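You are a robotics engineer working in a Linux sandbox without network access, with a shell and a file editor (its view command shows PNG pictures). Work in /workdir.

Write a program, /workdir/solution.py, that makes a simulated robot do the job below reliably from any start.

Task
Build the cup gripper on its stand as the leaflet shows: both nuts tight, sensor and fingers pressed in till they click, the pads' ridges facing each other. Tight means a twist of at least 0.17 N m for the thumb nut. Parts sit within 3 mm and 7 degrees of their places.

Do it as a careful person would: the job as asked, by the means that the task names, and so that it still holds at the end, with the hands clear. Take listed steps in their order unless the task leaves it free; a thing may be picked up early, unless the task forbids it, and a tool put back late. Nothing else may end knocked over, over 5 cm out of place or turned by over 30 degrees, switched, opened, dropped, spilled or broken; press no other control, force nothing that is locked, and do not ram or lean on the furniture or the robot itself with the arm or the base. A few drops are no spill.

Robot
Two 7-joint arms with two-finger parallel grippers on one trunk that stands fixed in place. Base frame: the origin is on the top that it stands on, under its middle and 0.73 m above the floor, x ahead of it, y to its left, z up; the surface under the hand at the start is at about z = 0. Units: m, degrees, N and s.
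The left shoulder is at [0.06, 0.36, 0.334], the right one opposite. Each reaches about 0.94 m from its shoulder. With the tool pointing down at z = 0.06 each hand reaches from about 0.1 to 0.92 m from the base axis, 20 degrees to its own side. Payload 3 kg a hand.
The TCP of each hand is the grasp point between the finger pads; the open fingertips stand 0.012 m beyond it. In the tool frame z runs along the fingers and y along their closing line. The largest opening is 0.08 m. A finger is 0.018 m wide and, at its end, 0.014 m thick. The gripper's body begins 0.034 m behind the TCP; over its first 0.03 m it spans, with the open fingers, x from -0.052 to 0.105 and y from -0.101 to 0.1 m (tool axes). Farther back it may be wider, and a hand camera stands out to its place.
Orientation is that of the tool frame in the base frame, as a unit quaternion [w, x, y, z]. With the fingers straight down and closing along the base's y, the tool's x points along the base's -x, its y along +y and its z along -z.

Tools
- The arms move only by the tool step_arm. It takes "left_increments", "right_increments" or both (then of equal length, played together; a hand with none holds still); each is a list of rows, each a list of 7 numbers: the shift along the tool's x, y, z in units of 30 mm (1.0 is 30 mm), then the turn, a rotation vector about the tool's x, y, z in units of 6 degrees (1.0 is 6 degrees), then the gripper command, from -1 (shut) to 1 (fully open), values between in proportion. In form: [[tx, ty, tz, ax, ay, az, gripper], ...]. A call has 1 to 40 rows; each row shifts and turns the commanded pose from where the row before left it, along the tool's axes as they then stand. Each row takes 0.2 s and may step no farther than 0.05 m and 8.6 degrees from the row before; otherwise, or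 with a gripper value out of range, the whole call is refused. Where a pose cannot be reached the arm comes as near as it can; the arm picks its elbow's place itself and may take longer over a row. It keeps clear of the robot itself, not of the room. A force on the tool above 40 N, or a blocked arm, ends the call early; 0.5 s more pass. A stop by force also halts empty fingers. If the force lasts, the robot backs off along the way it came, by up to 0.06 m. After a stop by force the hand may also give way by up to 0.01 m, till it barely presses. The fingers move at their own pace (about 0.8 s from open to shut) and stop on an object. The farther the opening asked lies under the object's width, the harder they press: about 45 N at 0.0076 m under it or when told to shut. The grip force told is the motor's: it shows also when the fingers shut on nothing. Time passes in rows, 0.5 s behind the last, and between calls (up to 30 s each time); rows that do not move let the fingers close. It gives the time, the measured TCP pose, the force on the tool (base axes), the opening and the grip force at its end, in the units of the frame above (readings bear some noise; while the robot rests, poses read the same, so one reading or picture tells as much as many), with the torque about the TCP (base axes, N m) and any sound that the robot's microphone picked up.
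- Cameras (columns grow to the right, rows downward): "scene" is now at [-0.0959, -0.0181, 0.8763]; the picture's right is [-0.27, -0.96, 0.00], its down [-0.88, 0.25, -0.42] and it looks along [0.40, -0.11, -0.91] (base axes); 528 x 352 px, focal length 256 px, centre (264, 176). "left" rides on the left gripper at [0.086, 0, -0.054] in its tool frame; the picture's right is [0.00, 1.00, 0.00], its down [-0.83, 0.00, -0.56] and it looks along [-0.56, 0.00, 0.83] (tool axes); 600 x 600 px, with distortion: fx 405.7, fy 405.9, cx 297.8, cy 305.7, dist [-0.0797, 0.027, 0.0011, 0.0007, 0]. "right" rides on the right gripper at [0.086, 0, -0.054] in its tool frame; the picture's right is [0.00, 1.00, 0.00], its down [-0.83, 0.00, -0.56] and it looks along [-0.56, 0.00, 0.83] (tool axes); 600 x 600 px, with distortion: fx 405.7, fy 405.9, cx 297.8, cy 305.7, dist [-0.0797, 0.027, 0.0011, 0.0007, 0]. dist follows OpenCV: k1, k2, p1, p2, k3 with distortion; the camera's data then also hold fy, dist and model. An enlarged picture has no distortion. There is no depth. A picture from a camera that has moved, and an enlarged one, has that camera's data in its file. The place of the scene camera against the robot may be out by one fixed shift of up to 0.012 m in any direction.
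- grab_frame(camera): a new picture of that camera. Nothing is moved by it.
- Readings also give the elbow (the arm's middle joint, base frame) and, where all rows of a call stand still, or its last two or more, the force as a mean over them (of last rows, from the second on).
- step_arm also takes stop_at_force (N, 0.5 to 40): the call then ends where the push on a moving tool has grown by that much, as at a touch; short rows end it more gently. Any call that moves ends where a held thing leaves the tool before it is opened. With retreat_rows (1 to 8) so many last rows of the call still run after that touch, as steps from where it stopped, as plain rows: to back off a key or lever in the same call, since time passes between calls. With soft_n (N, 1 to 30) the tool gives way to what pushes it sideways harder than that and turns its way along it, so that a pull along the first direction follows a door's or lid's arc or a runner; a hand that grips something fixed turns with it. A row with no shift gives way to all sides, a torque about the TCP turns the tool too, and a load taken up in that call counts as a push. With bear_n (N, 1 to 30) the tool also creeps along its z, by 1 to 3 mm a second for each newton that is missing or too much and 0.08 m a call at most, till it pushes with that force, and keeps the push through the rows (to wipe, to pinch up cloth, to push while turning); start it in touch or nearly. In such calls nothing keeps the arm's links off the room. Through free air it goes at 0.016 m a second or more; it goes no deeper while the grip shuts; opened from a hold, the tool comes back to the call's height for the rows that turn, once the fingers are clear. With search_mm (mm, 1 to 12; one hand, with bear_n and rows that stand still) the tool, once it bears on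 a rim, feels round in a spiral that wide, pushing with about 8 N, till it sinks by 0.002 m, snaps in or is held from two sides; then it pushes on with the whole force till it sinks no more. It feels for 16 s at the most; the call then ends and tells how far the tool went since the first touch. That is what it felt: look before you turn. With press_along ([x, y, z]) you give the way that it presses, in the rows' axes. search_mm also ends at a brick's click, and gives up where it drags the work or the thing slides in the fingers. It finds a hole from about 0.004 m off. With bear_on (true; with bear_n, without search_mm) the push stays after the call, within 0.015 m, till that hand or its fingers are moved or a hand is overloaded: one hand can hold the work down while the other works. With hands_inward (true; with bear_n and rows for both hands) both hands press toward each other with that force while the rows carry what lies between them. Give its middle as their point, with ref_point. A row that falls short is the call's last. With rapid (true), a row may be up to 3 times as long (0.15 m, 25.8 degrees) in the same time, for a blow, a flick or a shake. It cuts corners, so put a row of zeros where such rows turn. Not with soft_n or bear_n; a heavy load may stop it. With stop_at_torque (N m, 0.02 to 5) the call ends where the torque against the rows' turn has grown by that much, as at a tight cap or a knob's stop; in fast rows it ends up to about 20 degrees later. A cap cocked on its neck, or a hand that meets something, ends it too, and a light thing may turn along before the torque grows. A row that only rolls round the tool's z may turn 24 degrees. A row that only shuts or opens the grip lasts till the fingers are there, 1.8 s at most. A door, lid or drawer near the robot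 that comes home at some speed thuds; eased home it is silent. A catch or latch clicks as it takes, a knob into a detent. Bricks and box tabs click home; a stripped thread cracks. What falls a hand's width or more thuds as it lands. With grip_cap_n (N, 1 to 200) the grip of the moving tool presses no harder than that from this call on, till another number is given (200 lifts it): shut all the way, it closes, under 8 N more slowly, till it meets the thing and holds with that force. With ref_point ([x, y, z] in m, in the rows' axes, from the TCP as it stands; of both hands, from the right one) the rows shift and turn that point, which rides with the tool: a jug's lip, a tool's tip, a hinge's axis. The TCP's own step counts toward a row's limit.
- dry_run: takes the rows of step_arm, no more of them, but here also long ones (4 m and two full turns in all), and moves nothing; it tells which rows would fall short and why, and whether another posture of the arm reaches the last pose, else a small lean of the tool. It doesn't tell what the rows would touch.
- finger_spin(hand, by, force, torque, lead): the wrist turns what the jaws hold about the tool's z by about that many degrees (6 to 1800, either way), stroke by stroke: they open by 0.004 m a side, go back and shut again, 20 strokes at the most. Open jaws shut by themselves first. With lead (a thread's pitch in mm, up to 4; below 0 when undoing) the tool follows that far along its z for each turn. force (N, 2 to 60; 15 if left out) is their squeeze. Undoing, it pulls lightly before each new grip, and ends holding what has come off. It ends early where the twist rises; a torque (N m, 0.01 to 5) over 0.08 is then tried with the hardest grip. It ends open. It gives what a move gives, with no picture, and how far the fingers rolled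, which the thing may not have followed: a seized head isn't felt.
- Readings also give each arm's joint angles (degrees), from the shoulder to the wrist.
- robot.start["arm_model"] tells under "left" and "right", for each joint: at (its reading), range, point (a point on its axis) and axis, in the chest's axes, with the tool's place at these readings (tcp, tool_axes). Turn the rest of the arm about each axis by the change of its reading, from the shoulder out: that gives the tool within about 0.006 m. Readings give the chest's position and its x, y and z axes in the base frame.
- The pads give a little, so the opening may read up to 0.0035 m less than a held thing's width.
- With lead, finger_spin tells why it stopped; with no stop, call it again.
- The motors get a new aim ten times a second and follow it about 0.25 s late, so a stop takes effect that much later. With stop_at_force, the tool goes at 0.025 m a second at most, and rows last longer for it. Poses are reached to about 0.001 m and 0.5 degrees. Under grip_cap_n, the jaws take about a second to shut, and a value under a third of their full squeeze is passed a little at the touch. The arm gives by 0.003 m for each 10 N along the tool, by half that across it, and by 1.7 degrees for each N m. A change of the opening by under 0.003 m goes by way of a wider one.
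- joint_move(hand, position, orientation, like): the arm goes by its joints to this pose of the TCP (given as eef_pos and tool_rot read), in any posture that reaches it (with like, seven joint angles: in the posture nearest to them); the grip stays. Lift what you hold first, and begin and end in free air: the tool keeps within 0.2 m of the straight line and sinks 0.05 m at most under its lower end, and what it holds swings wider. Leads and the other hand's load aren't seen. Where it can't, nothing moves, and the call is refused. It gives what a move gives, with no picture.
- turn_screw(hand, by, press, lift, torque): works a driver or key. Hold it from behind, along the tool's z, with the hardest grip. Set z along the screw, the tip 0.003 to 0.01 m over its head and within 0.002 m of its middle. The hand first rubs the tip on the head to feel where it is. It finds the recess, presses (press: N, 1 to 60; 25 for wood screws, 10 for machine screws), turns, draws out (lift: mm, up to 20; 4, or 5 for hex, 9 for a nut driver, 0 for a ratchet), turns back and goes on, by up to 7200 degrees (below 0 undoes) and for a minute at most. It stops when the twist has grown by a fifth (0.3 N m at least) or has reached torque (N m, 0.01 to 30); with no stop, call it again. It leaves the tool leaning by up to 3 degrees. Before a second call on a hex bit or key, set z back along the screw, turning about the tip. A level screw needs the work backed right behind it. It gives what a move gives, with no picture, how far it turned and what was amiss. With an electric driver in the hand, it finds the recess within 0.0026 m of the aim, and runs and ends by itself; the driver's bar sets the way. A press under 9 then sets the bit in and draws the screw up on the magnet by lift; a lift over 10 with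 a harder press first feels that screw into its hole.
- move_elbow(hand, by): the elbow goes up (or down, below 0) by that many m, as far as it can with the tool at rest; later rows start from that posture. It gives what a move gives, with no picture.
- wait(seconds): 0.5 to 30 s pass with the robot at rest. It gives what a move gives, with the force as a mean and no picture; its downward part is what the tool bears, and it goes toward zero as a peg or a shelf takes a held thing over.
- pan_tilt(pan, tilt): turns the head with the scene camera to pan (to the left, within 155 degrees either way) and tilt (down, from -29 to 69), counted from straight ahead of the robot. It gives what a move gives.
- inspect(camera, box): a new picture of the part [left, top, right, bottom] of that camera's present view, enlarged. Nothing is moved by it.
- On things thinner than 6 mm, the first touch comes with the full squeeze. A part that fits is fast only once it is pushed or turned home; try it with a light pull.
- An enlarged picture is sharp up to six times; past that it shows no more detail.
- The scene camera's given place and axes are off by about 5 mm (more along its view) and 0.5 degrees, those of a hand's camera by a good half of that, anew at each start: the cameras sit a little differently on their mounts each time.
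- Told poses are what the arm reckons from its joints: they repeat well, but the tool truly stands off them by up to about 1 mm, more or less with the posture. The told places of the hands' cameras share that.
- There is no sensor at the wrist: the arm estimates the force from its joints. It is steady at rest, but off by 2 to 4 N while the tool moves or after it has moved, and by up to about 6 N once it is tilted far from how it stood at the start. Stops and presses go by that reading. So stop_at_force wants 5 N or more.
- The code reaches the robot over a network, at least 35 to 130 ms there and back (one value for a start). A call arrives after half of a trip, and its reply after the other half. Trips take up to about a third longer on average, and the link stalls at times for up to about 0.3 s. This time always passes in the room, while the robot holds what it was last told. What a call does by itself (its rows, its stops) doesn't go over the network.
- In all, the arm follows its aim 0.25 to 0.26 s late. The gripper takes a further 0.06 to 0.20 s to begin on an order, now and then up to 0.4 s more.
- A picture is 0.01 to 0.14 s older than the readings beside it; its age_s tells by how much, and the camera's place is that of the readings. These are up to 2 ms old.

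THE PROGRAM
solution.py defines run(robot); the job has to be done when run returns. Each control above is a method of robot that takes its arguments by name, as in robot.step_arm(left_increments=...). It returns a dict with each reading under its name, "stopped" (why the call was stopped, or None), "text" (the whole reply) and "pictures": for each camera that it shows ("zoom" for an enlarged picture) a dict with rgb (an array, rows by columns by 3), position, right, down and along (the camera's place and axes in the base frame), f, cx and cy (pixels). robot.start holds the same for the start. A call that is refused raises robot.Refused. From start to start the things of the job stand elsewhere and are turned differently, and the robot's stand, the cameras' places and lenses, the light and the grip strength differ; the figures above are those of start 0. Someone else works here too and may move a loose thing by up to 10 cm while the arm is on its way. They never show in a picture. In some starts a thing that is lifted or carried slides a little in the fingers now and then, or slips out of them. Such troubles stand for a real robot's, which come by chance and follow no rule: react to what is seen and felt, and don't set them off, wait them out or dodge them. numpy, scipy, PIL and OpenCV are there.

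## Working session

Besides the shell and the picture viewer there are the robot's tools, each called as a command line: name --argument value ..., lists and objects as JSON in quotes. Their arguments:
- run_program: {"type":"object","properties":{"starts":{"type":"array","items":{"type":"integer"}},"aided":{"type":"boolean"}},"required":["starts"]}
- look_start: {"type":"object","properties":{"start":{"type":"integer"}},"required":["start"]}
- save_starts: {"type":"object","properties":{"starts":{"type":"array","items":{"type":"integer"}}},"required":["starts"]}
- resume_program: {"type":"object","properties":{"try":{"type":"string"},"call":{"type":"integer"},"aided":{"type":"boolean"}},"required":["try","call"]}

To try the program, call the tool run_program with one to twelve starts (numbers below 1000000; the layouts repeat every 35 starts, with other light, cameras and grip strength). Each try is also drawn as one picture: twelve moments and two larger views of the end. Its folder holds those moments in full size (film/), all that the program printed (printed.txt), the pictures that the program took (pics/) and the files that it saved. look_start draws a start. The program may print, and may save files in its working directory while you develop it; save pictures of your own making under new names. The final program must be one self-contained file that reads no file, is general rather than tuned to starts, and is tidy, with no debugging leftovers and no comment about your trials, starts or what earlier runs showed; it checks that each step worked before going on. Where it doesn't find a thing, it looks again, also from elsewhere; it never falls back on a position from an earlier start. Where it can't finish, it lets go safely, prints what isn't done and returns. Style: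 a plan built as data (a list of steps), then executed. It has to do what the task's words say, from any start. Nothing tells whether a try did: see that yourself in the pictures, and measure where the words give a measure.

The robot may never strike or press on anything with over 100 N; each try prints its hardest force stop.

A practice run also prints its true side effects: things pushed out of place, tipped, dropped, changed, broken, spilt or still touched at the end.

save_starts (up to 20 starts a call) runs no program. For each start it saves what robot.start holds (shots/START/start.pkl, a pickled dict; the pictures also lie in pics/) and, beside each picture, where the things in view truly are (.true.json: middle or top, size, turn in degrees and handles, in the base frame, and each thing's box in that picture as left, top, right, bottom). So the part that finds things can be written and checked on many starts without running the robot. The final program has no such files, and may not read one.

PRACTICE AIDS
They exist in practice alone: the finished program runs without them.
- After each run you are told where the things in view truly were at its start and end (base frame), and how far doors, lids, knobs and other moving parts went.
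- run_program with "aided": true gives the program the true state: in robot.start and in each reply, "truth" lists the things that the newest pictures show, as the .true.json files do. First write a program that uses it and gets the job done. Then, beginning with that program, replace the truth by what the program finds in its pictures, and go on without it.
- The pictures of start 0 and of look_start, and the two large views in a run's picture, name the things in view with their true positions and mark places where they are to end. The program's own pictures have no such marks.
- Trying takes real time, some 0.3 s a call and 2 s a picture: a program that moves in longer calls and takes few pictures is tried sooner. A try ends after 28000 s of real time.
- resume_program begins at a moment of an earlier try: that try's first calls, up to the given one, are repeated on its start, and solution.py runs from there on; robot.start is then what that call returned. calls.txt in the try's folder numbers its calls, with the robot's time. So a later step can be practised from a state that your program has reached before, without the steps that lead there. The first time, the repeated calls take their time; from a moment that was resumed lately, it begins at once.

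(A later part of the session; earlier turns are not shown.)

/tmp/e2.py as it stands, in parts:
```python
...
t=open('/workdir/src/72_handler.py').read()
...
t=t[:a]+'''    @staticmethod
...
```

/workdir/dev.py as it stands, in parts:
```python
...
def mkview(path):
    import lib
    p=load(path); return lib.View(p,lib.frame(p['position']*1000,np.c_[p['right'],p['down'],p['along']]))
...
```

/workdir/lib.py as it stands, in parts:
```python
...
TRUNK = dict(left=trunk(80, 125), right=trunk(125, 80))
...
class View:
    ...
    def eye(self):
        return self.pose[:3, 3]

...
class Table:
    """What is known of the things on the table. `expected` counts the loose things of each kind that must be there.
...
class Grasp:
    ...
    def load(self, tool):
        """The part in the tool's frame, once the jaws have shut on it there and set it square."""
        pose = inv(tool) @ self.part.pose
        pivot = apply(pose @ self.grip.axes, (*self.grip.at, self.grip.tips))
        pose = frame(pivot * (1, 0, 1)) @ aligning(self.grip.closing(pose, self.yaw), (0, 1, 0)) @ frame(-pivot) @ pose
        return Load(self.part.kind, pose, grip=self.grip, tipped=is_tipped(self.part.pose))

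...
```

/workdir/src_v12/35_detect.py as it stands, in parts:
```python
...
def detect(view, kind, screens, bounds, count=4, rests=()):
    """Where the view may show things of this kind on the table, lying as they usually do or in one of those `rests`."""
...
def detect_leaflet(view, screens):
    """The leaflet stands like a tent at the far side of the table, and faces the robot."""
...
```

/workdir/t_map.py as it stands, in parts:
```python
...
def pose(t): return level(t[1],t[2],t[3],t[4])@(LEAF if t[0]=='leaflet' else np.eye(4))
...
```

```bash
cd /workdir && export OMP_NUM_THREADS=1 && cat dev.py | head -60; sed -n '/^def detect_leaflet/,/^def /p' src/35_detect.py; sed -n '/^def detect(/,/^def /p' src/35_detect.py; python mont.py v/m.png 4 420 1 runs/040_start547/pics/0{08_scene,09_zoom,10_zoom,11_zoom,14_scene,15_zoom,20_scene,21_zoom}.png
```

```text
import json,cv2,numpy as np
np.set_printoptions(precision=2,suppress=True,linewidth=170)
def load(path):
    d=json.load(open(path[:-4]+'.json')); d={k:(np.array(v) if isinstance(v,list) else v) for k,v in d.items()}
    d['rgb']=cv2.imread(path)[:,:,::-1].copy(); return d
def ray(p,u,v):
    d=p['along']+p['right']*(u-p['cx'])/p['f']+p['down']*(v-p['cy'])/p['f']; return d/np.linalg.norm(d)
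def onz(p,u,v,z):
    d=ray(p,u,v); return (p['position']+d*(z-p['position'][2])/d[2])*1000
def tri(*obs):
    A=np.zeros((3,3));b=np.zeros(3)
    for p,u,v in obs:
        d=ray(p,u,v);M=np.eye(3)-np.outer(d,d);A+=M;b+=M@p['position']
    return np.linalg.solve(A,b)*1000
def mkview(path):
    import lib
    p=load(path); return lib.View(p,lib.frame(p['position']*1000,np.c_[p['right'],p['down'],p['along']]))
def draw(view,items,gam=0.7,screens=(),k=1):
    im=(255*(view.rgb[:,:,::-1]/255.)**gam).astype('u1').copy()
    if k!=1: im=cv2.resize(im,None,fx=k,fy=k,interpolation=cv2.INTER_CUBIC)
    for shape,pose in items:
        _,px,_=view.outline(shape,pose,screens)
        for u,v in (px+.5)*k-.5: cv2.circle(im,(int(round(u*16)),int(round(v*16))),14,(255,0,255),-1,cv2.LINE_AA,4)
    return im
def tile(ims,cols,out):
    H=max(i.shape[0] for i in ims); W=max(i.shape[1] for i in ims)
    ims=[cv2.copyMakeBorder(i,0,H-i.shape[0],0,W-i.shape[1],0) for i in ims]
    while len(ims)%cols: ims.append(np.zeros_like(ims[0]))
    cv2.imwrite(out,np.vstack([np.hstack(ims[i:i+cols]) for i in range(0,len(ims),cols)]))
def refine(build,theta,views,poses,spread,iters=(0.7,0.5,0.35,0.3,0.3),tprior=1.0,screens=None):
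    """build(**theta)->Shape; one free pose per view (with prior `spread` round the given)"""
    import lib
    from numpy.linalg import inv
    names=list(theta); th=np.array([theta[k] for k in names],float); th0=th.copy(); p0=list(poses); poses=list(poses); n=len(names)
    for reach in iters:
        S=build(**dict(zip(names,th))); alts=[]
        for k in range(n):
            alts.append([(e,build(**dict(zip(names,th+e*np.eye(n)[k])))) for e in (1e-4,-1e-4)])
        H=np.eye(n+6*len(views))*1e-9; g=np.zeros(len(H)); H[:n,:n]+=np.eye(n)/tprior**2; g[:n]+=(th0-th)/tprior**2
        for i,(v,P) in enumerate(zip(views,poses)):
            sc=screens[i] if screens else ()
            pts,px,nr=v.outline(S,P,sc); A,_,b=lib.edge_equations(v,S,P,sc,reach)
            if not len(b): continue
            r=max(1.5,reach*v.scale(lib.apply(P,S.middle))); way,w=v.nearest_edges(px,nr,r); w=np.sqrt(w/(1+(2.5*way/r)**2))*2/r
            J=np.zeros((len(b),n))
            for k in range(n):
                for e,S2 in alts[k]:
                    px2=v.outline(S2,P,sc)[1]
                    if len(px2)==len(px) and abs(px2-px).max()<.05: J[:,k]=np.sum((px2-px)*nr,1)/e*w; break
            idx=np.r_[np.arange(n),n+6*i+np.arange(6)]; M=.3*np.c_[J,A]
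            H[np.ix_(idx,idx)]+=M.T@M; g[idx]+=M.T@(.3*b)
            k=1/np.maximum(spread,1e-4)**2; H[idx[n:],idx[n:]]+=k; g[idx[n:]]+=k*lib.offset(P,p0[i])
        d=np.linalg.solve(H,g); th+=d[:n]; poses=[P@lib.twist(d[n+6*i:n+6*i+6]) for i,P in enumerate(poses)]
    sd=np.sqrt(np.diag(inv(H))[:n])
    print(' '.join('%s=%.2f(%.2f)'%x for x in zip(names,th,sd)))
    return dict(zip(names,th)),poses
def detect_leaflet(view, screens):
    """The leaflet stands like a tent at the far side of the table, and faces the robot."""
    shape, ridge_level = SHAPES["leaflet"], frame(axes=np.roll(np.eye(3), 1, axis=0))
    poses = [level(660, y, 0, yaw) @ ridge_level for y in (-240, 0, 240) for yaw in range(-106, -73, 4)]
    found = []
    for _, pose in search(view, shape, poses, FLAT, 132, 6, screens):
        pose = fit([(view, screens)], shape, pose, (20, 2, 20, 0, 9, 0), (14, 10, 7, 5, 4, 3))
        found.append(Thing("leaflet", pose, edge_score(view, shape, pose, screens, 4)))
    return max(found, key=lambda thing: thing.score, default=Thing("leaflet", np.eye(4)))
def detect(view, kind, screens, bounds, count=4, rests=()):
    """Where the view may show things of this kind on the table, lying as they usually do or in one of those `rests`."""
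    shape, found = SHAPES[kind], []
    for rest in rests or [np.eye(4)] + LYING.get(kind, []):
        guesses = [pose for pose in blobs(view, kind, rest, bounds, count + 4)
                   if not hidden(apply(pose, [shape.middle]), view.eye, screens)[0]]
        found += [pin_down(view, kind, pose, screens, 7 + shape.radius / 15) for pose in guesses[:count]]
    return found


def detect_perched_sensor(view, supports, screens):
```

View /workdir/v/m.png

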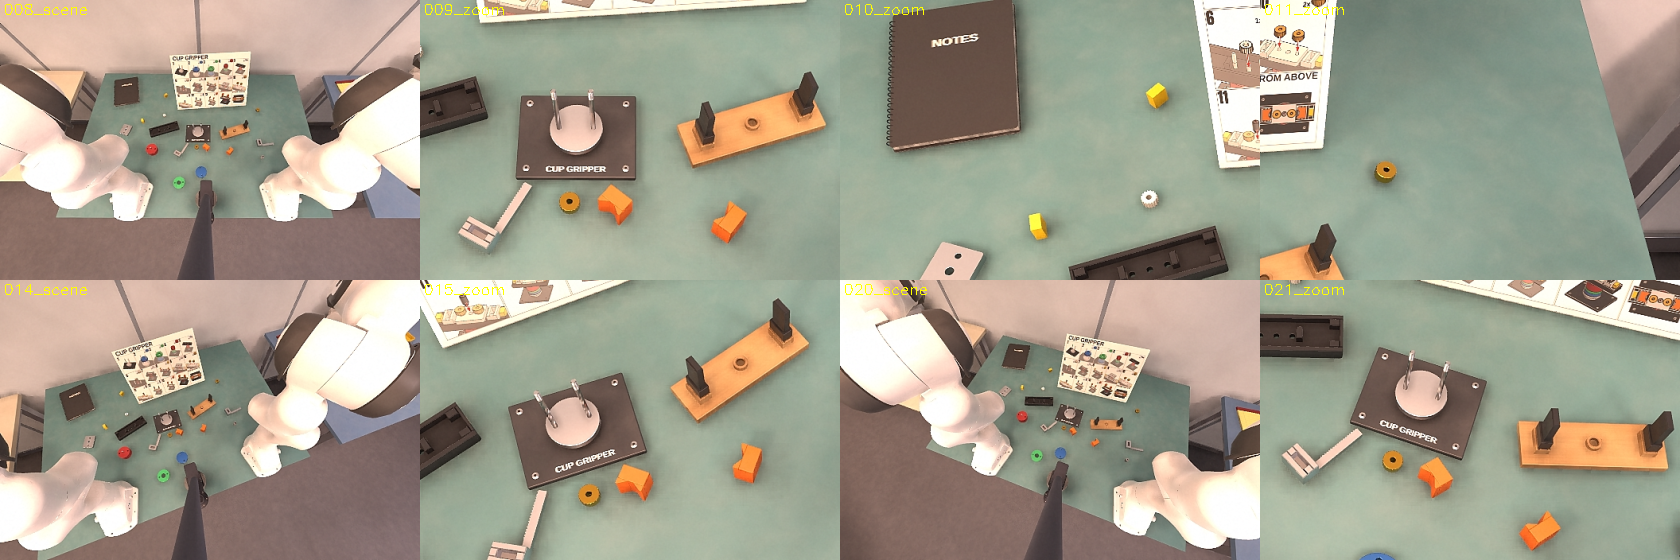

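```bash
cd /workdir && cat src/60_planning.py | sed -n 1,140p; cat src/50_room.py; cut -c1-60 runs/040_start551/calls.txt | awk 'NR>1040' | tr '\n' ';'; ls runs/040_start551/pics | tail -30 | tr '\n' ' '
```

```text
# ---------------------------------------------------------------- planning

STAND_OFF = 70.0
REACH = 860.0
ALL_ROUND = tuple(range(0, 360, 15))
ACROSS = (90, 270)
TILTS = ((0, 12, 24, -12), (36, 45, -22), (50, 56))
SKEWS = ((0,), (-15, 15), (-30, 30))
Tier = collections.namedtuple("Tier", "tilts skews spare margins", defaults=((0,), False, True))
TIERS = [Tier(tilts, skews, spare) for skews in SKEWS for spare in (False, True) for tilts in TILTS]
GRAZING_TIERS = [tier._replace(margins=False) for tier in TIERS]
STEEPEST_CLOSING = 0.45
WOBBLE = 20
SLENDER = dict(sensor=4, finger=2)
SLENDER_ON_EDGE = dict(cover=2)
TRAVEL_HEIGHTS = (90, 150, 220, 280, 340)
PLACES = np.array(list(itertools.product(range(200, 561, 30), range(-390, 391, 30))), float)
HUBS = np.array(list(itertools.product((300, 420), (-220, 0, 220), (260,))), float)


@dataclass(eq=False)
class Grip:
    """The part's width between the jaws, the fingertips' height on it, and the hand's yaws and place on it.

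    They are told in the part's frame, or in other `axes` that are fixed in it."""
    width: float
    tips: float
    yaws: tuple = (0, 180)
    at: tuple = (0, 0)
    for_fitting: bool = True
    axes: np.ndarray = field(default_factory=level)

    def closing(self, pose, yaw):
        """The direction in which the jaws close on a part at that pose."""
        return (pose @ self.axes @ level(yaw=yaw))[:3, 1]

    def tool(self, part, yaw, tilt):
        """The hand on the part, clear of what it lies on; None where the jaws would get no hold."""
        closing, pose = self.closing(part.pose, yaw), part.pose @ self.axes
        if abs(closing[2]) > STEEPEST_CLOSING:
            return None
        reach = PAD / 2 * (np.cos(np.radians(tilt)) + abs(np.sin(np.radians(tilt))))
        height = min(self.tips + reach, part.shape.high[2] - 2) if is_tipped(pose) else self.tips + reach
        pad = apply(pose, (*self.at, height))
        tool = backed(hand_pose(*pad, np.degrees(np.arctan2(-closing[0], closing[1])), tilt), FINGERTIP - PAD / 2)
        rise = max(2 - lowest(whole_hand(FULL_OPENING), tool), part.bottom + 1.7 - pad[2] + reach, 0)
        bite = [pad + (0, 0, rise - reach + depth) + way * self.width * closing
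                for depth in (5, 10) for way in (-0.45, 0.45)]
        return lifted(tool, rise) if part.shape.distance(apply(inv(part.pose), bite)).min() < 1 else None


GRIPS = dict(
    disc=[Grip(58, 2.5, ALL_ROUND)],
    ring=[Grip(58, 2.5, ALL_ROUND)],
    motor=[Grip(58, 20, ALL_ROUND), Grip(58, 8, ALL_ROUND, for_fitting=False)],
    rail=[Grip(52, 4)] + [Grip(52, 4, at=(x, 0), for_fitting=False) for x in (-25, 25, -50, 50)],
    pinion=[Grip(16, 5, ALL_ROUND)],
    slide=[Grip(38, 12.5), Grip(38, 5, for_fitting=False), Grip(24, 11, ACROSS, for_fitting=False)],
    stop=[Grip(20, 12.5, at=(x, 0)) for x in (-2.5, 2.5)]
    + [Grip(20, 5, for_fitting=False), Grip(12, 5, ACROSS, for_fitting=False)],
    cover=[Grip(52, 2), Grip(64, 2, ACROSS, for_fitting=False)]
    + [Grip(52, 2, at=(x, 0), for_fitting=False) for x in (-20, 20)],
    nut=[Grip(22, 5, ALL_ROUND)],
    sensor=[Grip(14, 14, ALL_ROUND), Grip(14, 21, ALL_ROUND)],
    finger=[Grip(22, 36), Grip(8, 36, ACROSS)],
    pad=[Grip(31, 12), Grip(24, 12, ACROSS, (3, 0), for_fitting=False)],
)


@dataclass(eq=False)
class Load(Thing):
    """A part in the jaws, posed in the tool's frame. `bias` is what a fit of it is off by when it has not slid."""
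    grip: Grip = None
    tipped: bool = False
    bias: np.ndarray = field(default_factory=level)


@dataclass(eq=False)
class Grasp:
    """One way to take a part: with which arm, where the tool goes, and how far the jaws are open on the way.

    Jaws that come at a skew turn the part as they shut."""
    arm: Arm
    part: Thing
    grip: Grip
    yaw: float
    skew: float
    tilt: float
    tool: np.ndarray
    cost: float
    opening: float = FULL_OPENING

    def load(self, tool):
        """The part in the tool's frame, once the jaws have shut on it there and set it square."""
        pose = inv(tool) @ self.part.pose
        pivot = apply(pose @ self.grip.axes, (*self.grip.at, self.grip.tips))
        pose = frame(pivot * (1, 0, 1)) @ aligning(self.grip.closing(pose, self.yaw), (0, 1, 0)) @ frame(-pivot) @ pose
        return Load(self.part.kind, pose, grip=self.grip, tipped=is_tipped(self.part.pose))

    def works(self, obstacles):
        """Whether the arm gets there and away again. Settles the opening, and adds what is awkward to the cost."""
        width = (self.grip.width + PAD * abs(np.sin(np.radians(self.skew)))) / np.cos(np.radians(self.skew))
        if width + 4 > FULL_OPENING or obstacles.hand_room(self.tool, min(width + 5, FULL_OPENING)) <= 0:
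            return False
        for slack in (14, 8, 5):
            self.opening = min(width + slack, FULL_OPENING)
            room = min(obstacles.hand_room(backed(self.tool, way), self.opening) for way in (0, 20, 45, STAND_OFF))
            if room > 1.5:
                break
        if room <= 0 or whole_hand(round(self.opening)).holds(apply(inv(self.tool), self.part.cloud)).any():
            return False
        path, load = way_out(self.tool, self.part), self.load(self.tool)
        self.cost += strain(self.arm, obstacles, self.tool, path[-1]) + 2 * (14 - slack) + 40 / (1 + room)
        touching = min(obstacles.room(self.part.solid), 0) - 1
        return self.cost < np.inf and all(obstacles.room(load.seen_from(pose).solid) > touching
                                          and obstacles.hand_room(pose, self.grip.width) > -1 for pose in path[1:])


def spare_grips(part):
    """Grips for moving a part however it lies: across each of its axes that is about level, at places all along it.

    A round part is taken below its middle, lest it be squeezed out."""
    closings, up, highest_tips, farthest = list(part.pose[:3, :3].T), (0, 0, 1), np.inf, np.inf
    if isinstance(part.shape.solids[0], Cylinder) and abs(closings[2][2]) < 0.99:
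        closings[:2], highest_tips = [unit(np.cross(closings[2], up))], -5
    elif isinstance(part.shape.solids[0], Cylinder):
        closings, highest_tips, farthest = [level(yaw=yaw)[:3, 0] for yaw in range(0, 180, 30)], -5, PAD / 2 - 1
    for closing in (closing for closing in closings if abs(closing[2]) < STEEPEST_CLOSING):
        along = unit(np.cross(closing, up))
        axes = frame(part.middle, np.c_[along, closing, np.cross(along, closing)])
        cloud = apply(inv(axes), part.cloud)
        first, last = max(cloud[:, 0].min(), -farthest), min(cloud[:, 0].max(), farthest)
        for x in np.linspace(first + 3, last - 3, 2 + int((last - first) / 14)):
            strip = cloud[abs(cloud[:, 0] - x) < PAD / 2]
            tips = max(min(strip[:, 2].max() - 12, highest_tips), strip[:, 2].min())
            across = strip[strip[:, 2] > tips + 1, 1]
            if len(across):
                yield Grip(np.ptp(across), tips, at=(x, (across.min() + across.max()) / 2), for_fitting=False,
                           axes=inv(part.pose) @ axes)

# ------------------------------------------------------------ keeping clear

PLENTY = 12.0
MARGINS = dict(leaflet=5.0, notebook=3.0)
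LOOSE_MARGIN = 1.5
ROBOT_MARGIN = 6.0
CELL = 20.0


class Obstacles:
    """Points to keep clear of, each with the margin that it wants, and the x of the wall."""

    def __init__(self, arm, loose, fixed, wall, margins):
        clouds = [(thing.cloud, margins * MARGINS.get(thing.kind, LOOSE_MARGIN)) for thing in loose]
        clouds += [(thing.cloud, 0.0) for thing in fixed] + [(TRUNK[arm.name].cloud, ROBOT_MARGIN)]
        self.points = np.vstack([points for points, _ in clouds])
        self.margins = np.concatenate([np.full(len(points), margin) for points, margin in clouds])
        self.tree, self.wall = cKDTree(self.points), wall
        cells = np.round(self.points / CELL)
        _, firsts, self.cell_of = np.unique(cells @ (1e6, 1e3, 1), return_index=True, return_inverse=True)
        self.cells = cells[firsts] * CELL

    def room(self, *solids):
        """How far the (body, pose) pairs stay beyond all margins, up to PLENTY."""
        least, reach = PLENTY, PLENTY + ROBOT_MARGIN + CELL
        for body, pose in solids:
            back = inv(pose)
            cells = apply(back, self.cells)
            close = (abs(cells - body.middle) > body.high - body.middle + reach) @ np.ones(3) == 0
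            close[close] = body.distance(cells[close]) < reach
            if close.any():
                some = np.flatnonzero(close[self.cell_of])
                least = min(least, (body.distance(apply(back, self.points[some])) - self.margins[some]).min())
        return least

    def hand_room(self, tool, opening, load=None):
        """The room round the hand and its load; below zero too where the hand would touch the table or the wall."""
        hand = whole_hand(round(opening))
        corners = apply(tool, hand.corners)
        if corners[:, 2].min() < 1.5 or corners[:, 0].max() > self.wall:
            return -1.0
        return self.room((hand, tool), *([load.seen_from(tool).solid] if load else []))

    def forearm_room(self, points):
        """The room round the arm from its elbow to its wrist, given the points of its joints."""
        return self.tree.query(np.linspace(points[3], points[5], 8))[0].min() - 62
1041 1655.3 s inspect;1042 1667.6 s step_arm;1043 1668.5 s step_arm;1044 1681.0 s step_arm;1045 1681.8 s step_arm;1046 1694.7 s step_arm;1047 1695.6 s step_arm;1048 1708.8 s step_arm;1049 1709.6 s step_arm;1050 1711.0 s wait;1051 1711.2 s inspect;1052 1723.8 s step_arm;1053 1724.7 s step_arm;1054 1738.0 s step_arm;1055 1738.9 s step_arm;1056 1752.3 s step_arm;1057 1753.1 s step_arm;1058 1767.0 s step_arm;1059 1767.8 s step_arm;1060 1769.2 s wait;1061 1769.3 s inspect;1062 1782.5 s step_arm;1063 1783.3 s step_arm;1064 1795.4 s step_arm;1065 1796.2 s step_arm;1066 1817.1 s step_arm;1067 1817.9 s step_arm;1068 1842.0 s step_arm;1069 1842.8 s step_arm;1070 1844.2 s wait;1071 1844.3 s inspect;1072 1868.2 s step_arm;1073 1869.0 s step_arm;1074 1895.0 s step_arm;1075 1895.8 s step_arm;1076 1921.6 s step_arm;1077 1922.5 s step_arm;1078 1948.7 s step_arm;1079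 1949.5 s step_arm;1080 1951.0 s wait;1081 1951.1 s inspect;1082 1976.3 s step_arm;1083 1977.1 s step_arm;1084 1998.8 s step_arm;1085 1999.6 s step_arm;1086 2025.4 s step_arm;1087 2026.2 s step_arm;1088 2051.4 s step_arm;1089 2052.2 s step_arm;1090 2053.6 s step_arm;1091 2054.4 s step_arm;1092 2055.6 s step_arm;1093 2056.5 s step_arm;836_zoom.json 836_zoom.png 846_zoom.json 846_zoom.png 856_zoom.json 856_zoom.png 866_zoom.json 866_zoom.png 877_zoom.json 877_zoom.png 887_zoom.json 887_zoom.png 897_zoom.json 897_zoom.png 907_zoom.json 907_zoom.png 918_zoom.json 918_zoom.png 928_zoom.json 928_zoom.png 938_zoom.json 938_zoom.png 948_zoom.json 948_zoom.png 962_zoom.json 962_zoom.png 976_zoom.json 976_zoom.png 990_zoom.json 990_zoom.png 
```

```bash
cd /workdir && export OMP_NUM_THREADS=1 && ./build.sh lib.py && cat > t547.py <<'EOF'
import dev,lib,numpy as np,json,glob
from lib import *
R='runs/040_start547/pics/'
for n in (8,14,20):
    whole=dev.mkview(R+'%03d_scene.png'%n); screens=[(TRUNK['left'],np.eye(4))]
    L=detect_leaflet(whole,screens); print('leaflet',L.pose[:3,3],L.score)
    v=dev.mkview(R+'%03d_zoom.png'%(n+1))
    print([(t.pose[:3,3],round(t.score,2)) for t in detect(v,'stand',screens+[L.solid],Table([]).bounds)])
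for f in sorted(glob.glob('runs/040_start551/pics/*_zoom.json'),key=lambda f:int(f.split('/')[-1].split('_')[0])):
    n=int(f.split('/')[-1].split('_')[0])
    if 720<n<830 or n>1150:
        d=json.load(open(f)); print(n,np.array(d['position'])*1000,np.array(d['along']),np.array(d['right']))
EOF
python t547.py; sed -n 1,175p src/35_detect.py
```

```text
leaflet [631.16  -6.99  -0.26] 0.6176495673302652
[]
leaflet [636.13  -9.56  -0.26] 0.6359360215477428
[]
leaflet [625.58  -6.06  -0.37] 0.5972272569611117
[]
778 [308.7 106.7 246.2] [ 0.   -0.56 -0.83] [ 1.  0. -0.]
782 [184.3 175.  123.5] [ 0.36 -0.62 -0.7 ] [ 0.86  0.5  -0.  ]
783 [184.3 175.1 123.4] [ 0.36 -0.62 -0.7 ] [ 0.86  0.5  -0.  ]
789 [191.3 162.7  54.4] [ 0.36 -0.62 -0.69] [0.87 0.5  0.  ]
792 [191.3 162.6  54.2] [ 0.36 -0.62 -0.69] [0.87 0.5  0.  ]
796 [183.8 175.3 129.6] [ 0.36 -0.62 -0.69] [0.86 0.5  0.  ]
797 [183.8 175.3 129.6] [ 0.36 -0.62 -0.69] [0.86 0.5  0.  ]
815 [191.2 163.1 255.8] [ 0.37 -0.63 -0.68] [0.86 0.5  0.  ]
825 [194.9 157.7 258.9] [ 0.37 -0.64 -0.67] [0.86 0.5  0.  ]
1164 [266.1  45.5 367. ] [ 0.48 -0.81 -0.34] [0.86 0.51 0.02]
1178 [266.1  45.5 367. ] [ 0.48 -0.81 -0.34] [0.86 0.51 0.02]
1193 [266.1  45.5 367. ] [ 0.48 -0.81 -0.34] [0.86 0.51 0.02]
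1208 [266.1  45.5 367. ] [ 0.48 -0.81 -0.34] [0.86 0.51 0.02]
1223 [266.1  45.5 367. ] [ 0.48 -0.81 -0.34] [0.86 0.51 0.02]
# ---------------------------------------------------------- finding things

MAT_REDNESS = -0.26
FLAT = np.eye(3)[:2]
RAISED = 5.0
BALL = at_height(np.vstack([circle(radius) for radius in (1.2, 0.9, 0.6, 0.3, 0.05)]), 0)


@dataclass(frozen=True)
class Looks:
    """Redness and blueness, brightness against the mat, and the turn after which a thing looks the same.

    `gain` makes up for edges that are too fine to show well."""
    chroma: tuple
    brightness: tuple = (-9, 9)
    period: float = 180
    gain: float = 1.0


GREY = (0, 0)
LOOKS = dict(
    stand=Looks(GREY), rail=Looks(GREY, (-9, 0)), holder=Looks((0.23, -0.34)), notebook=Looks(GREY, (-9, 0)),
    disc=Looks((-0.55, 0.5)), ring=Looks((-0.86, -0.5)), motor=Looks((0.85, 0)),
    cover=Looks(GREY, (-0.35, 9)), slide=Looks(GREY, (-0.45, 9), 360), finger=Looks(GREY, (-9, 0.3)),
    pad=Looks((0.68, -0.75), period=360), stop=Looks((0.18, -1.35)), nut=Looks((0.22, -0.9), period=0),
    pinion=Looks(GREY, (0.2, 9), 22.5, 1.5), sensor=Looks(GREY, (-0.6, 9), 0),
)
LYING = dict(sensor=[twist((0, 0, 7, 0, 90, 0))])
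SAME_EITHER_WAY_UP = ("disc", "ring", "pinion")
LOOK_ALIKES = dict(dict.fromkeys(SAME_EITHER_WAY_UP, (0, 180)), cover=(0, 180), stop=(0, 90, 180, 270))


def period_of(kind, pose):
    return 360 if is_tipped(pose) else LOOKS[kind].period


def turned_over(kind, pose, angle=180):
    middle = level(z=SHAPES[kind].middle[2])
    return pose @ middle @ twist((0, 0, 0, angle, 0, 0)) @ inv(middle)


def most_upright(kind, pose):
    """Of the poses in which the part looks the same from afar, the most nearly upright."""
    poses = [turned_over(kind, pose, angle) for angle in LOOK_ALIKES.get(kind, (0,))]
    return max(poses, key=lambda each: round(each[2, 2], 1))


@dataclass(eq=False)
class Thing:
    kind: str
    pose: np.ndarray
    score: float = 0.0

    @property
    def shape(self):
        return SHAPES[self.kind]

    @property
    def solid(self):
        return self.shape, self.pose

    @property
    def middle(self):
        return apply(self.pose, self.shape.middle)

    @property
    def corners(self):
        return apply(self.pose, self.shape.corners)

    @property
    def cloud(self):
        return apply(self.pose, self.shape.cloud)

    @property
    def bottom(self):
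        return lowest(self.shape, self.pose)

    def seen_from(self, carrier):
        """The thing in the base frame, where its own pose is told in the frame of what carries it."""
        return Thing(self.kind, carrier @ self.pose, self.score)


def colours(view):
    """The view's tones, with the brightness told against the mat and the colour cast taken out."""
    if "colours" not in view.cache:
        tones = view.tones(1.0)
        mat = tones[(tones[..., 1] < -0.12) & (tones[..., 1] > -0.45) & (abs(tones[..., 2]) < 0.15)]
        usual = np.median(mat, axis=0) if len(mat) > tones.size / 30 else (4.7, MAT_REDNESS, 0)
        view.cache["colours"] = tones - np.float32(usual) + np.float32((0, MAT_REDNESS, 0))
    return view.cache["colours"]


def likeness(view, looks):
    """For each pixel, from 0 to 1, how well it suits these looks. Glare may wash a colour out."""
    if looks not in view.cache:
        brightness, chroma = colours(view)[..., 0], colours(view)[..., 1:]
        own = np.float32(looks.chroma)
        strength = np.clip(chroma @ own / (own @ own + 1e-6), 0.5, 1.15)
        miss = norm(chroma - strength[..., None] * own, axis=2) / (0.13 + 0.06 * norm(own))
        lit = np.minimum(brightness - looks.brightness[0], looks.brightness[1] - brightness)
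        view.cache[looks] = np.float32(np.clip(lit / 0.2 + 0.5, 0, 1) / (1 + miss ** 6))
    return view.cache[looks]


def footprint(shape, pose, cell):
    """A filter that answers 1 to the shape's outline seen from above with nothing like it around."""
    half = int(shape.radius / cell) + 5
    inner = np.zeros((2 * half + 1,) * 2, np.uint8)
    for solid in shape.solids:
        cells = (apply(pose, solid.corners)[:, 1::-1] / cell + half) * 16
        cv2.fillConvexPoly(inner, cv2.convexHull(np.int32(cells)), 1, shift=4)
    close, far = (cv2.dilate(inner, cv2.getStructuringElement(cv2.MORPH_ELLIPSE, (size, size)))
                  for size in (3, 9 if cell < 3 else 7))
    core = cv2.erode(inner, np.ones((2, 2), np.uint8))
    return np.float32(core / core.sum() - 0.9 * (far - close) / (far - close).sum())


def turns(shape, period):
    """Yaws that lie close enough together for a coarse search."""
    return np.linspace(0, period, max(1, round(period * shape.radius / 450)), endpoint=False)


def blobs(view, kind, rest, bounds, count):
    """Poses within the bounds at which the picture has the thing's colour in about its outline."""
    shape, frame_of_view = SHAPES[kind], rectangle(0, view.size[0], 0, view.size[1])
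    cell = np.clip(shape.radius / 12, 2, 5)
    centred = frame(-apply(rest, shape.middle) * (1, 1, 0)) @ rest
    height = np.median(apply(rest, shape.cloud)[:, 2]) * 1.3
    reach = view.on_level(frame_of_view, height)[:, :2]
    low, high = np.maximum(reach.min(axis=0), bounds[0]), np.minimum(reach.max(axis=0), bounds[1])
    if np.any(high < low + 10 * cell):
        return []
    xs, ys = (np.arange(low[i], high[i], cell) for i in (0, 1))
    pixels = view.project(np.stack(np.broadcast_arrays(xs[:, None], ys, height), axis=-1))
    plan = sample(likeness(view, LOOKS[kind]), pixels)
    if plan.sum() < 10:
        return []
    yaws = turns(shape, period_of(kind, rest))
    answers = np.array([cv2.filter2D(plan, -1, footprint(shape, level(yaw=yaw) @ centred, cell), borderType=0)
                        for yaw in yaws])
    best, found = answers.max(axis=0), []
    while len(found) < count and best.max() > 0.42:
        i, j = np.unravel_index(best.argmax(), best.shape)
        found.append(level(xs[i], ys[j], 0, yaws[answers[:, i, j].argmax()]) @ centred)
        cv2.circle(best, (int(j), int(i)), int(0.5 * shape.radius / cell) + 3, 0, -1)
    return found


def turned(pose, shape, yaw):
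    """The pose, turned about the upright through the shape's middle."""
    pivot = frame(apply(pose, shape.middle))
    return pivot @ level(yaw=yaw) @ inv(pivot) @ pose


def likely_yaws(shape, period):
    """Turns to try from a coarse guess: all round for a small thing, a few degrees for a long one."""
    fine = 80 / shape.radius
    if shape.radius < 50:
        return np.linspace(0, period, max(4, round(period / fine / 3)), endpoint=False) if period else [0]
    return np.add.outer(np.arange(0, period, 180), np.arange(-5, 6) * fine).ravel()


def pin_down(view, kind, pose, screens, reach, yaws=None):
    """The thing where its edges fit best near that pose, with a score from 0 to 1."""
    shape, period = SHAPES[kind], period_of(kind, pose)
    nearby = apply(pose, shape.middle) + (shape.radius + reach) * BALL
    screens = [screen for screen in screens if hidden(nearby, view.eye, [screen]).any()]
    yaws = likely_yaws(shape, period) if yaws is None else yaws
    best, starts = Thing(kind, pose), [turned(pose, shape, yaw) for yaw in yaws]
    for _, guess in search(view, shape, starts, FLAT, reach, 1.4, screens, 1 + (period > 180)):
        guess = fit([(view, screens)], shape, guess, leeway(pose, 5, 0.5, 9 if period else 0), (2, 1.4, 1, 0.7, 0.5))
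        score = rating(view, kind, guess, screens)
        if score > best.score:
            best = Thing(kind, guess, score)
    return best
```

```bash
cd /workdir && sed -n 140,301p src/60_planning.py
```

```text
def grasps(arms, part, tier):
    """The grasps that suit the part as it lies, whatever stands round it."""
    grips = spare_grips(part) if tier.spare else GRIPS[part.kind]
    for grip, tilt, skew in itertools.product(grips, tier.tilts, tier.skews):
        for yaw in grip.yaws if skew == 0 or grip.yaws is not ALL_ROUND else ():
            tool = grip.tool(part, yaw + skew, tilt)
            incline = np.degrees(np.arcsin(min(abs(grip.closing(part.pose, yaw)[2]), 1)))
            cost = abs(tilt) + abs(skew) + 3 * incline + norm(grip.at) / 3
            yield from (Grasp(arm, part, grip, yaw, skew, tilt, tool, cost) for arm in arms
                        if tool is not None and norm(tool[:2, 3] - arm.chain.base) < REACH)


def strain(arm, obstacles, *poses):
    """How awkward a run of tool poses is for the arm with its elbow up; infinite where it is out of reach."""
    if any(near(pose, other, 15, 10) for pose in poses for other in arm.shunned):
        return np.inf
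    joints, worst = None, 0.0
    for pose in poses:
        joints = arm.chain.solve(pose, joints)
        if joints is None or abs(joints[2]) > 25:
            return np.inf
        points = arm.chain.forward(joints)[1]
        room = obstacles.forearm_room(points)
        if room < 0:
            return np.inf
        spare = np.minimum(joints - arm.chain.range[:, 0], arm.chain.range[:, 1] - joints)
        crowding = max(260 - norm(points[5, :2] - arm.chain.base * (1, -1)), 90 - room, 0)
        cramp = np.sum(np.maximum(20 - spare, 0)) + max(50 - joints[3], 0) + abs(joints[2]) / 2
        worst = max(worst, cramp + crowding / 2)
    return worst


def way_out(tool, part):
    """The poses by which a part is lifted off the table, out of the holder, or clear of what is on the stand."""
    socketed = part.bottom > PLATE + 1.5 and not is_tipped(part.pose)
    rise = max(34, ROD_TIP + 6 - part.bottom) if part.bottom > PEDESTAL - 3 else 34 if socketed else 6
    return [lifted(backed(tool, distance), rise) for distance in (0, 12, 30, STAND_OFF)]


@dataclass(eq=False)
class Fitting:
    """How a held part goes on the stand: its seat in the stand's frame, and how far above it the jaws let go."""
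    seat: np.ndarray
    drop: float
    cost: float


def best_fitting(arm, load, step, table, obstacles):
    """The easiest way to bring a part, as it is held, to one of the step's open seats; or None."""
    yaws, found = np.array(step.turns), []
    if load.grip.yaws is ALL_ROUND and LOOKS[load.kind].period < 90:
        yaws = yaws - yaw_of(inv(load.pose) @ level(yaw=90)) + 90
    for seat, turn in itertools.product(table.open_seats(step) if load.grip.for_fitting else (), yaws):
        tool = table.stand @ seat @ level(yaw=turn) @ inv(load.pose)
        lean = np.degrees(np.arccos(np.clip(-tool[2, 2], -1, 1)))
        for drop in np.arange(0, step.drop + 0.1, 1.0) if lean <= step.lean else ():
            if all(obstacles.hand_room(backed(lifted(tool, drop), way), load.grip.width + slack) > 0.4
                   for way, slack in ((0, -1), (0, RELEASE), (15, RELEASE), (45, RELEASE))):
                rolled = [tool @ level(yaw=roll) for roll in step.rolls]
                cost = strain(arm, obstacles, lifted(tool, step.entry + 40), tool, *rolled)
                found.append(Fitting(seat @ level(yaw=turn), drop, cost + lean + 2 * drop))
                break
    return min((fitting for fitting in found if fitting.cost < np.inf), key=lambda fitting: fitting.cost, default=None)


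def resting_tilts(load):
    """The hand's tilts at which its load would lie firmly on the table: the most upright way first."""
    tilts = np.arange(-180, 180, 0.5)
    ups = np.c_[np.sin(np.radians(tilts)), 0 * tilts, -np.cos(np.radians(tilts))] @ load.pose[:3, :3]
    heights = (ups @ (load.shape.cloud.mean(axis=0) - load.shape.corners).T).max(axis=1)
    erectness = abs(ups[:, 2]) if load.kind in SAME_EITHER_WAY_UP else ups[:, 2]
    order = np.lexsort((abs(tilts), -np.round(3 * erectness)))
    return tilts[order][(heights <= minimum_filter1d(heights, 13, mode="wrap"))[order] & (abs(tilts[order]) < 110)]


def setting(load):
    """How to set the load on the table as nearly upright as can be: the tool's pose, and the part once it is at rest.

    Where the hand cannot lean far enough, the part is left to rock over the last degrees (fewer, if it is slender)."""
    for tilt in resting_tilts(load):
        rest, ways = hand_pose(0, 0, 0, 0, tilt) @ load.pose, []
        up = rest[:3, :3] @ (rest[2, :3] * (abs(rest[2, :3]) > 0.045))
        rest = aligning(up, (0, 0, 1)) @ rest
        rest = most_upright(load.kind, rest) if load.kind in SAME_EITHER_WAY_UP else rest
        wobble = (SLENDER_ON_EDGE if is_tipped(rest) else SLENDER).get(load.kind, WOBBLE)
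        for spare in np.linspace(0, wobble, 6):
            tool = hand_pose(0, 0, 0, 0, tilt - spare * np.sign(tilt))
            height = -lowest(load.shape, tool @ load.pose)
            fall = max(2 - lowest(whole_hand(FULL_OPENING), tool) - height, 0)
            if fall < 1 + wobble / 3:
                ways.append((spare + 3 * fall, lifted(tool, height + fall)))
        if ways:
            tool = min(ways, key=lambda way: way[0])[1]
            shifts = [frame(apply(pose, load.shape.middle) * (-1, -1, 0)) for pose in (tool @ load.pose, rest)]
            return shifts[0] @ tool, Thing(load.kind, lifted(shifts[1] @ rest, -lowest(load.shape, rest)), 0.6)
    return None


def sweep(chain, first, last, start, goal):
    """Tool poses from start to goal along the path that the joints take from their first angles to their last."""
    shares = np.linspace(0, 1, 2 + int(abs(last - first).max() / 2.5))
    poses = [chain.forward(first + share * (last - first))[0] for share in shares]
    before, after = offset(poses[0], start), offset(poses[-1], goal)
    poses = [pose @ twist(before + share * (after - before)) for pose, share in zip(poses, shares)]
    return [lifted(pose, start[2, 3] + share * (goal[2, 3] - start[2, 3]) - pose[2, 3])
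            for pose, share in zip(poses, shares)]


def risings(pose):
    """The pose itself and poses above it: back along the fingers, and straight up too if the hand leans far."""
    rises = [height - pose[2, 3] for height in TRAVEL_HEIGHTS if height > pose[2, 3] + 10]
    return ([pose] + [backed(pose, rise / max(-pose[2, 2], 0.5)) for rise in rises]
            + [lifted(pose, rise) for rise in rises if pose[2, 2] > -0.8])


def forearm_passes(chain, joints, path, obstacles):
    """Whether the forearm keeps well clear along the path, or at least as clear as it is at the path's ends."""
    rooms = []
    for pose in path[:-1:3] + path[-1:]:
        solved = chain.solve(pose, joints)
        joints = joints if solved is None else solved
        rooms.append(obstacles.forearm_room(chain.forward(joints)[1]))
    return min(rooms) > min(rooms[0], rooms[-1], 50) - 10


def leg(chain, start, joints, goal, obstacles, room):
    """Closely spaced poses that lead the tool to the goal, as low as `room` allows; or None."""
    ups = [(up, first) for up in risings(start) for first in [chain.solve(up, joints)] if first is not None]
    overs = [(over, last) for over in risings(goal) for last in [chain.solve(over)] if last is not None]
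    tight = [(end, min(room(end), 2) - 1) for end in (start, goal)]

    def clear(pose):
        wanted = [least + norm(pose[:3, 3] - end[:3, 3]) / 20 if gap(pose, end) > 5 else least for end, least in tight]
        return room(pose) >= min(PLENTY - 2, *wanted)

    ways = sorted(itertools.product(ups, overs), key=lambda ends: sum(pose[2, 3] for pose, _ in ends))
    for (up, first), (over, last) in ways:
        path = line(start, up, 20) + sweep(chain, first, last, up, over) + line(over, goal, 20)
        if all(map(clear, path[len(path) // 2::3] + path)) and forearm_passes(chain, joints, path, obstacles):
            return path
    return None


def routes(arm, goal, obstacles, opening):
    """Ways for the hand to the goal: the direct one, then those on which it turns at a place with more room."""
    def room(pose):
        return obstacles.hand_room(pose, opening, arm.load)

    hubs = sorted(HUBS, key=lambda hub: norm(hub - arm.aim[:3, 3]) + norm(hub - goal[:3, 3]))
    detours = [[frame(hub, arm.aim[:3, :3]), frame(hub, goal[:3, :3])] for hub in hubs] + [[arm.parking]]
    for stations in [[goal]] + [detour + [goal] for detour in detours]:
        path, joints = [arm.aim], Chain.untwisted(arm.joints)
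        for station in stations:
            poses = (joints is not None and (station is goal or room(station) > 5)
                     and leg(arm.chain, path[-1], joints, station, obstacles, room))
            if not poses:
                break
            path, joints = path + poses, arm.chain.solve(station)
        else:
            yield path[1:]
```

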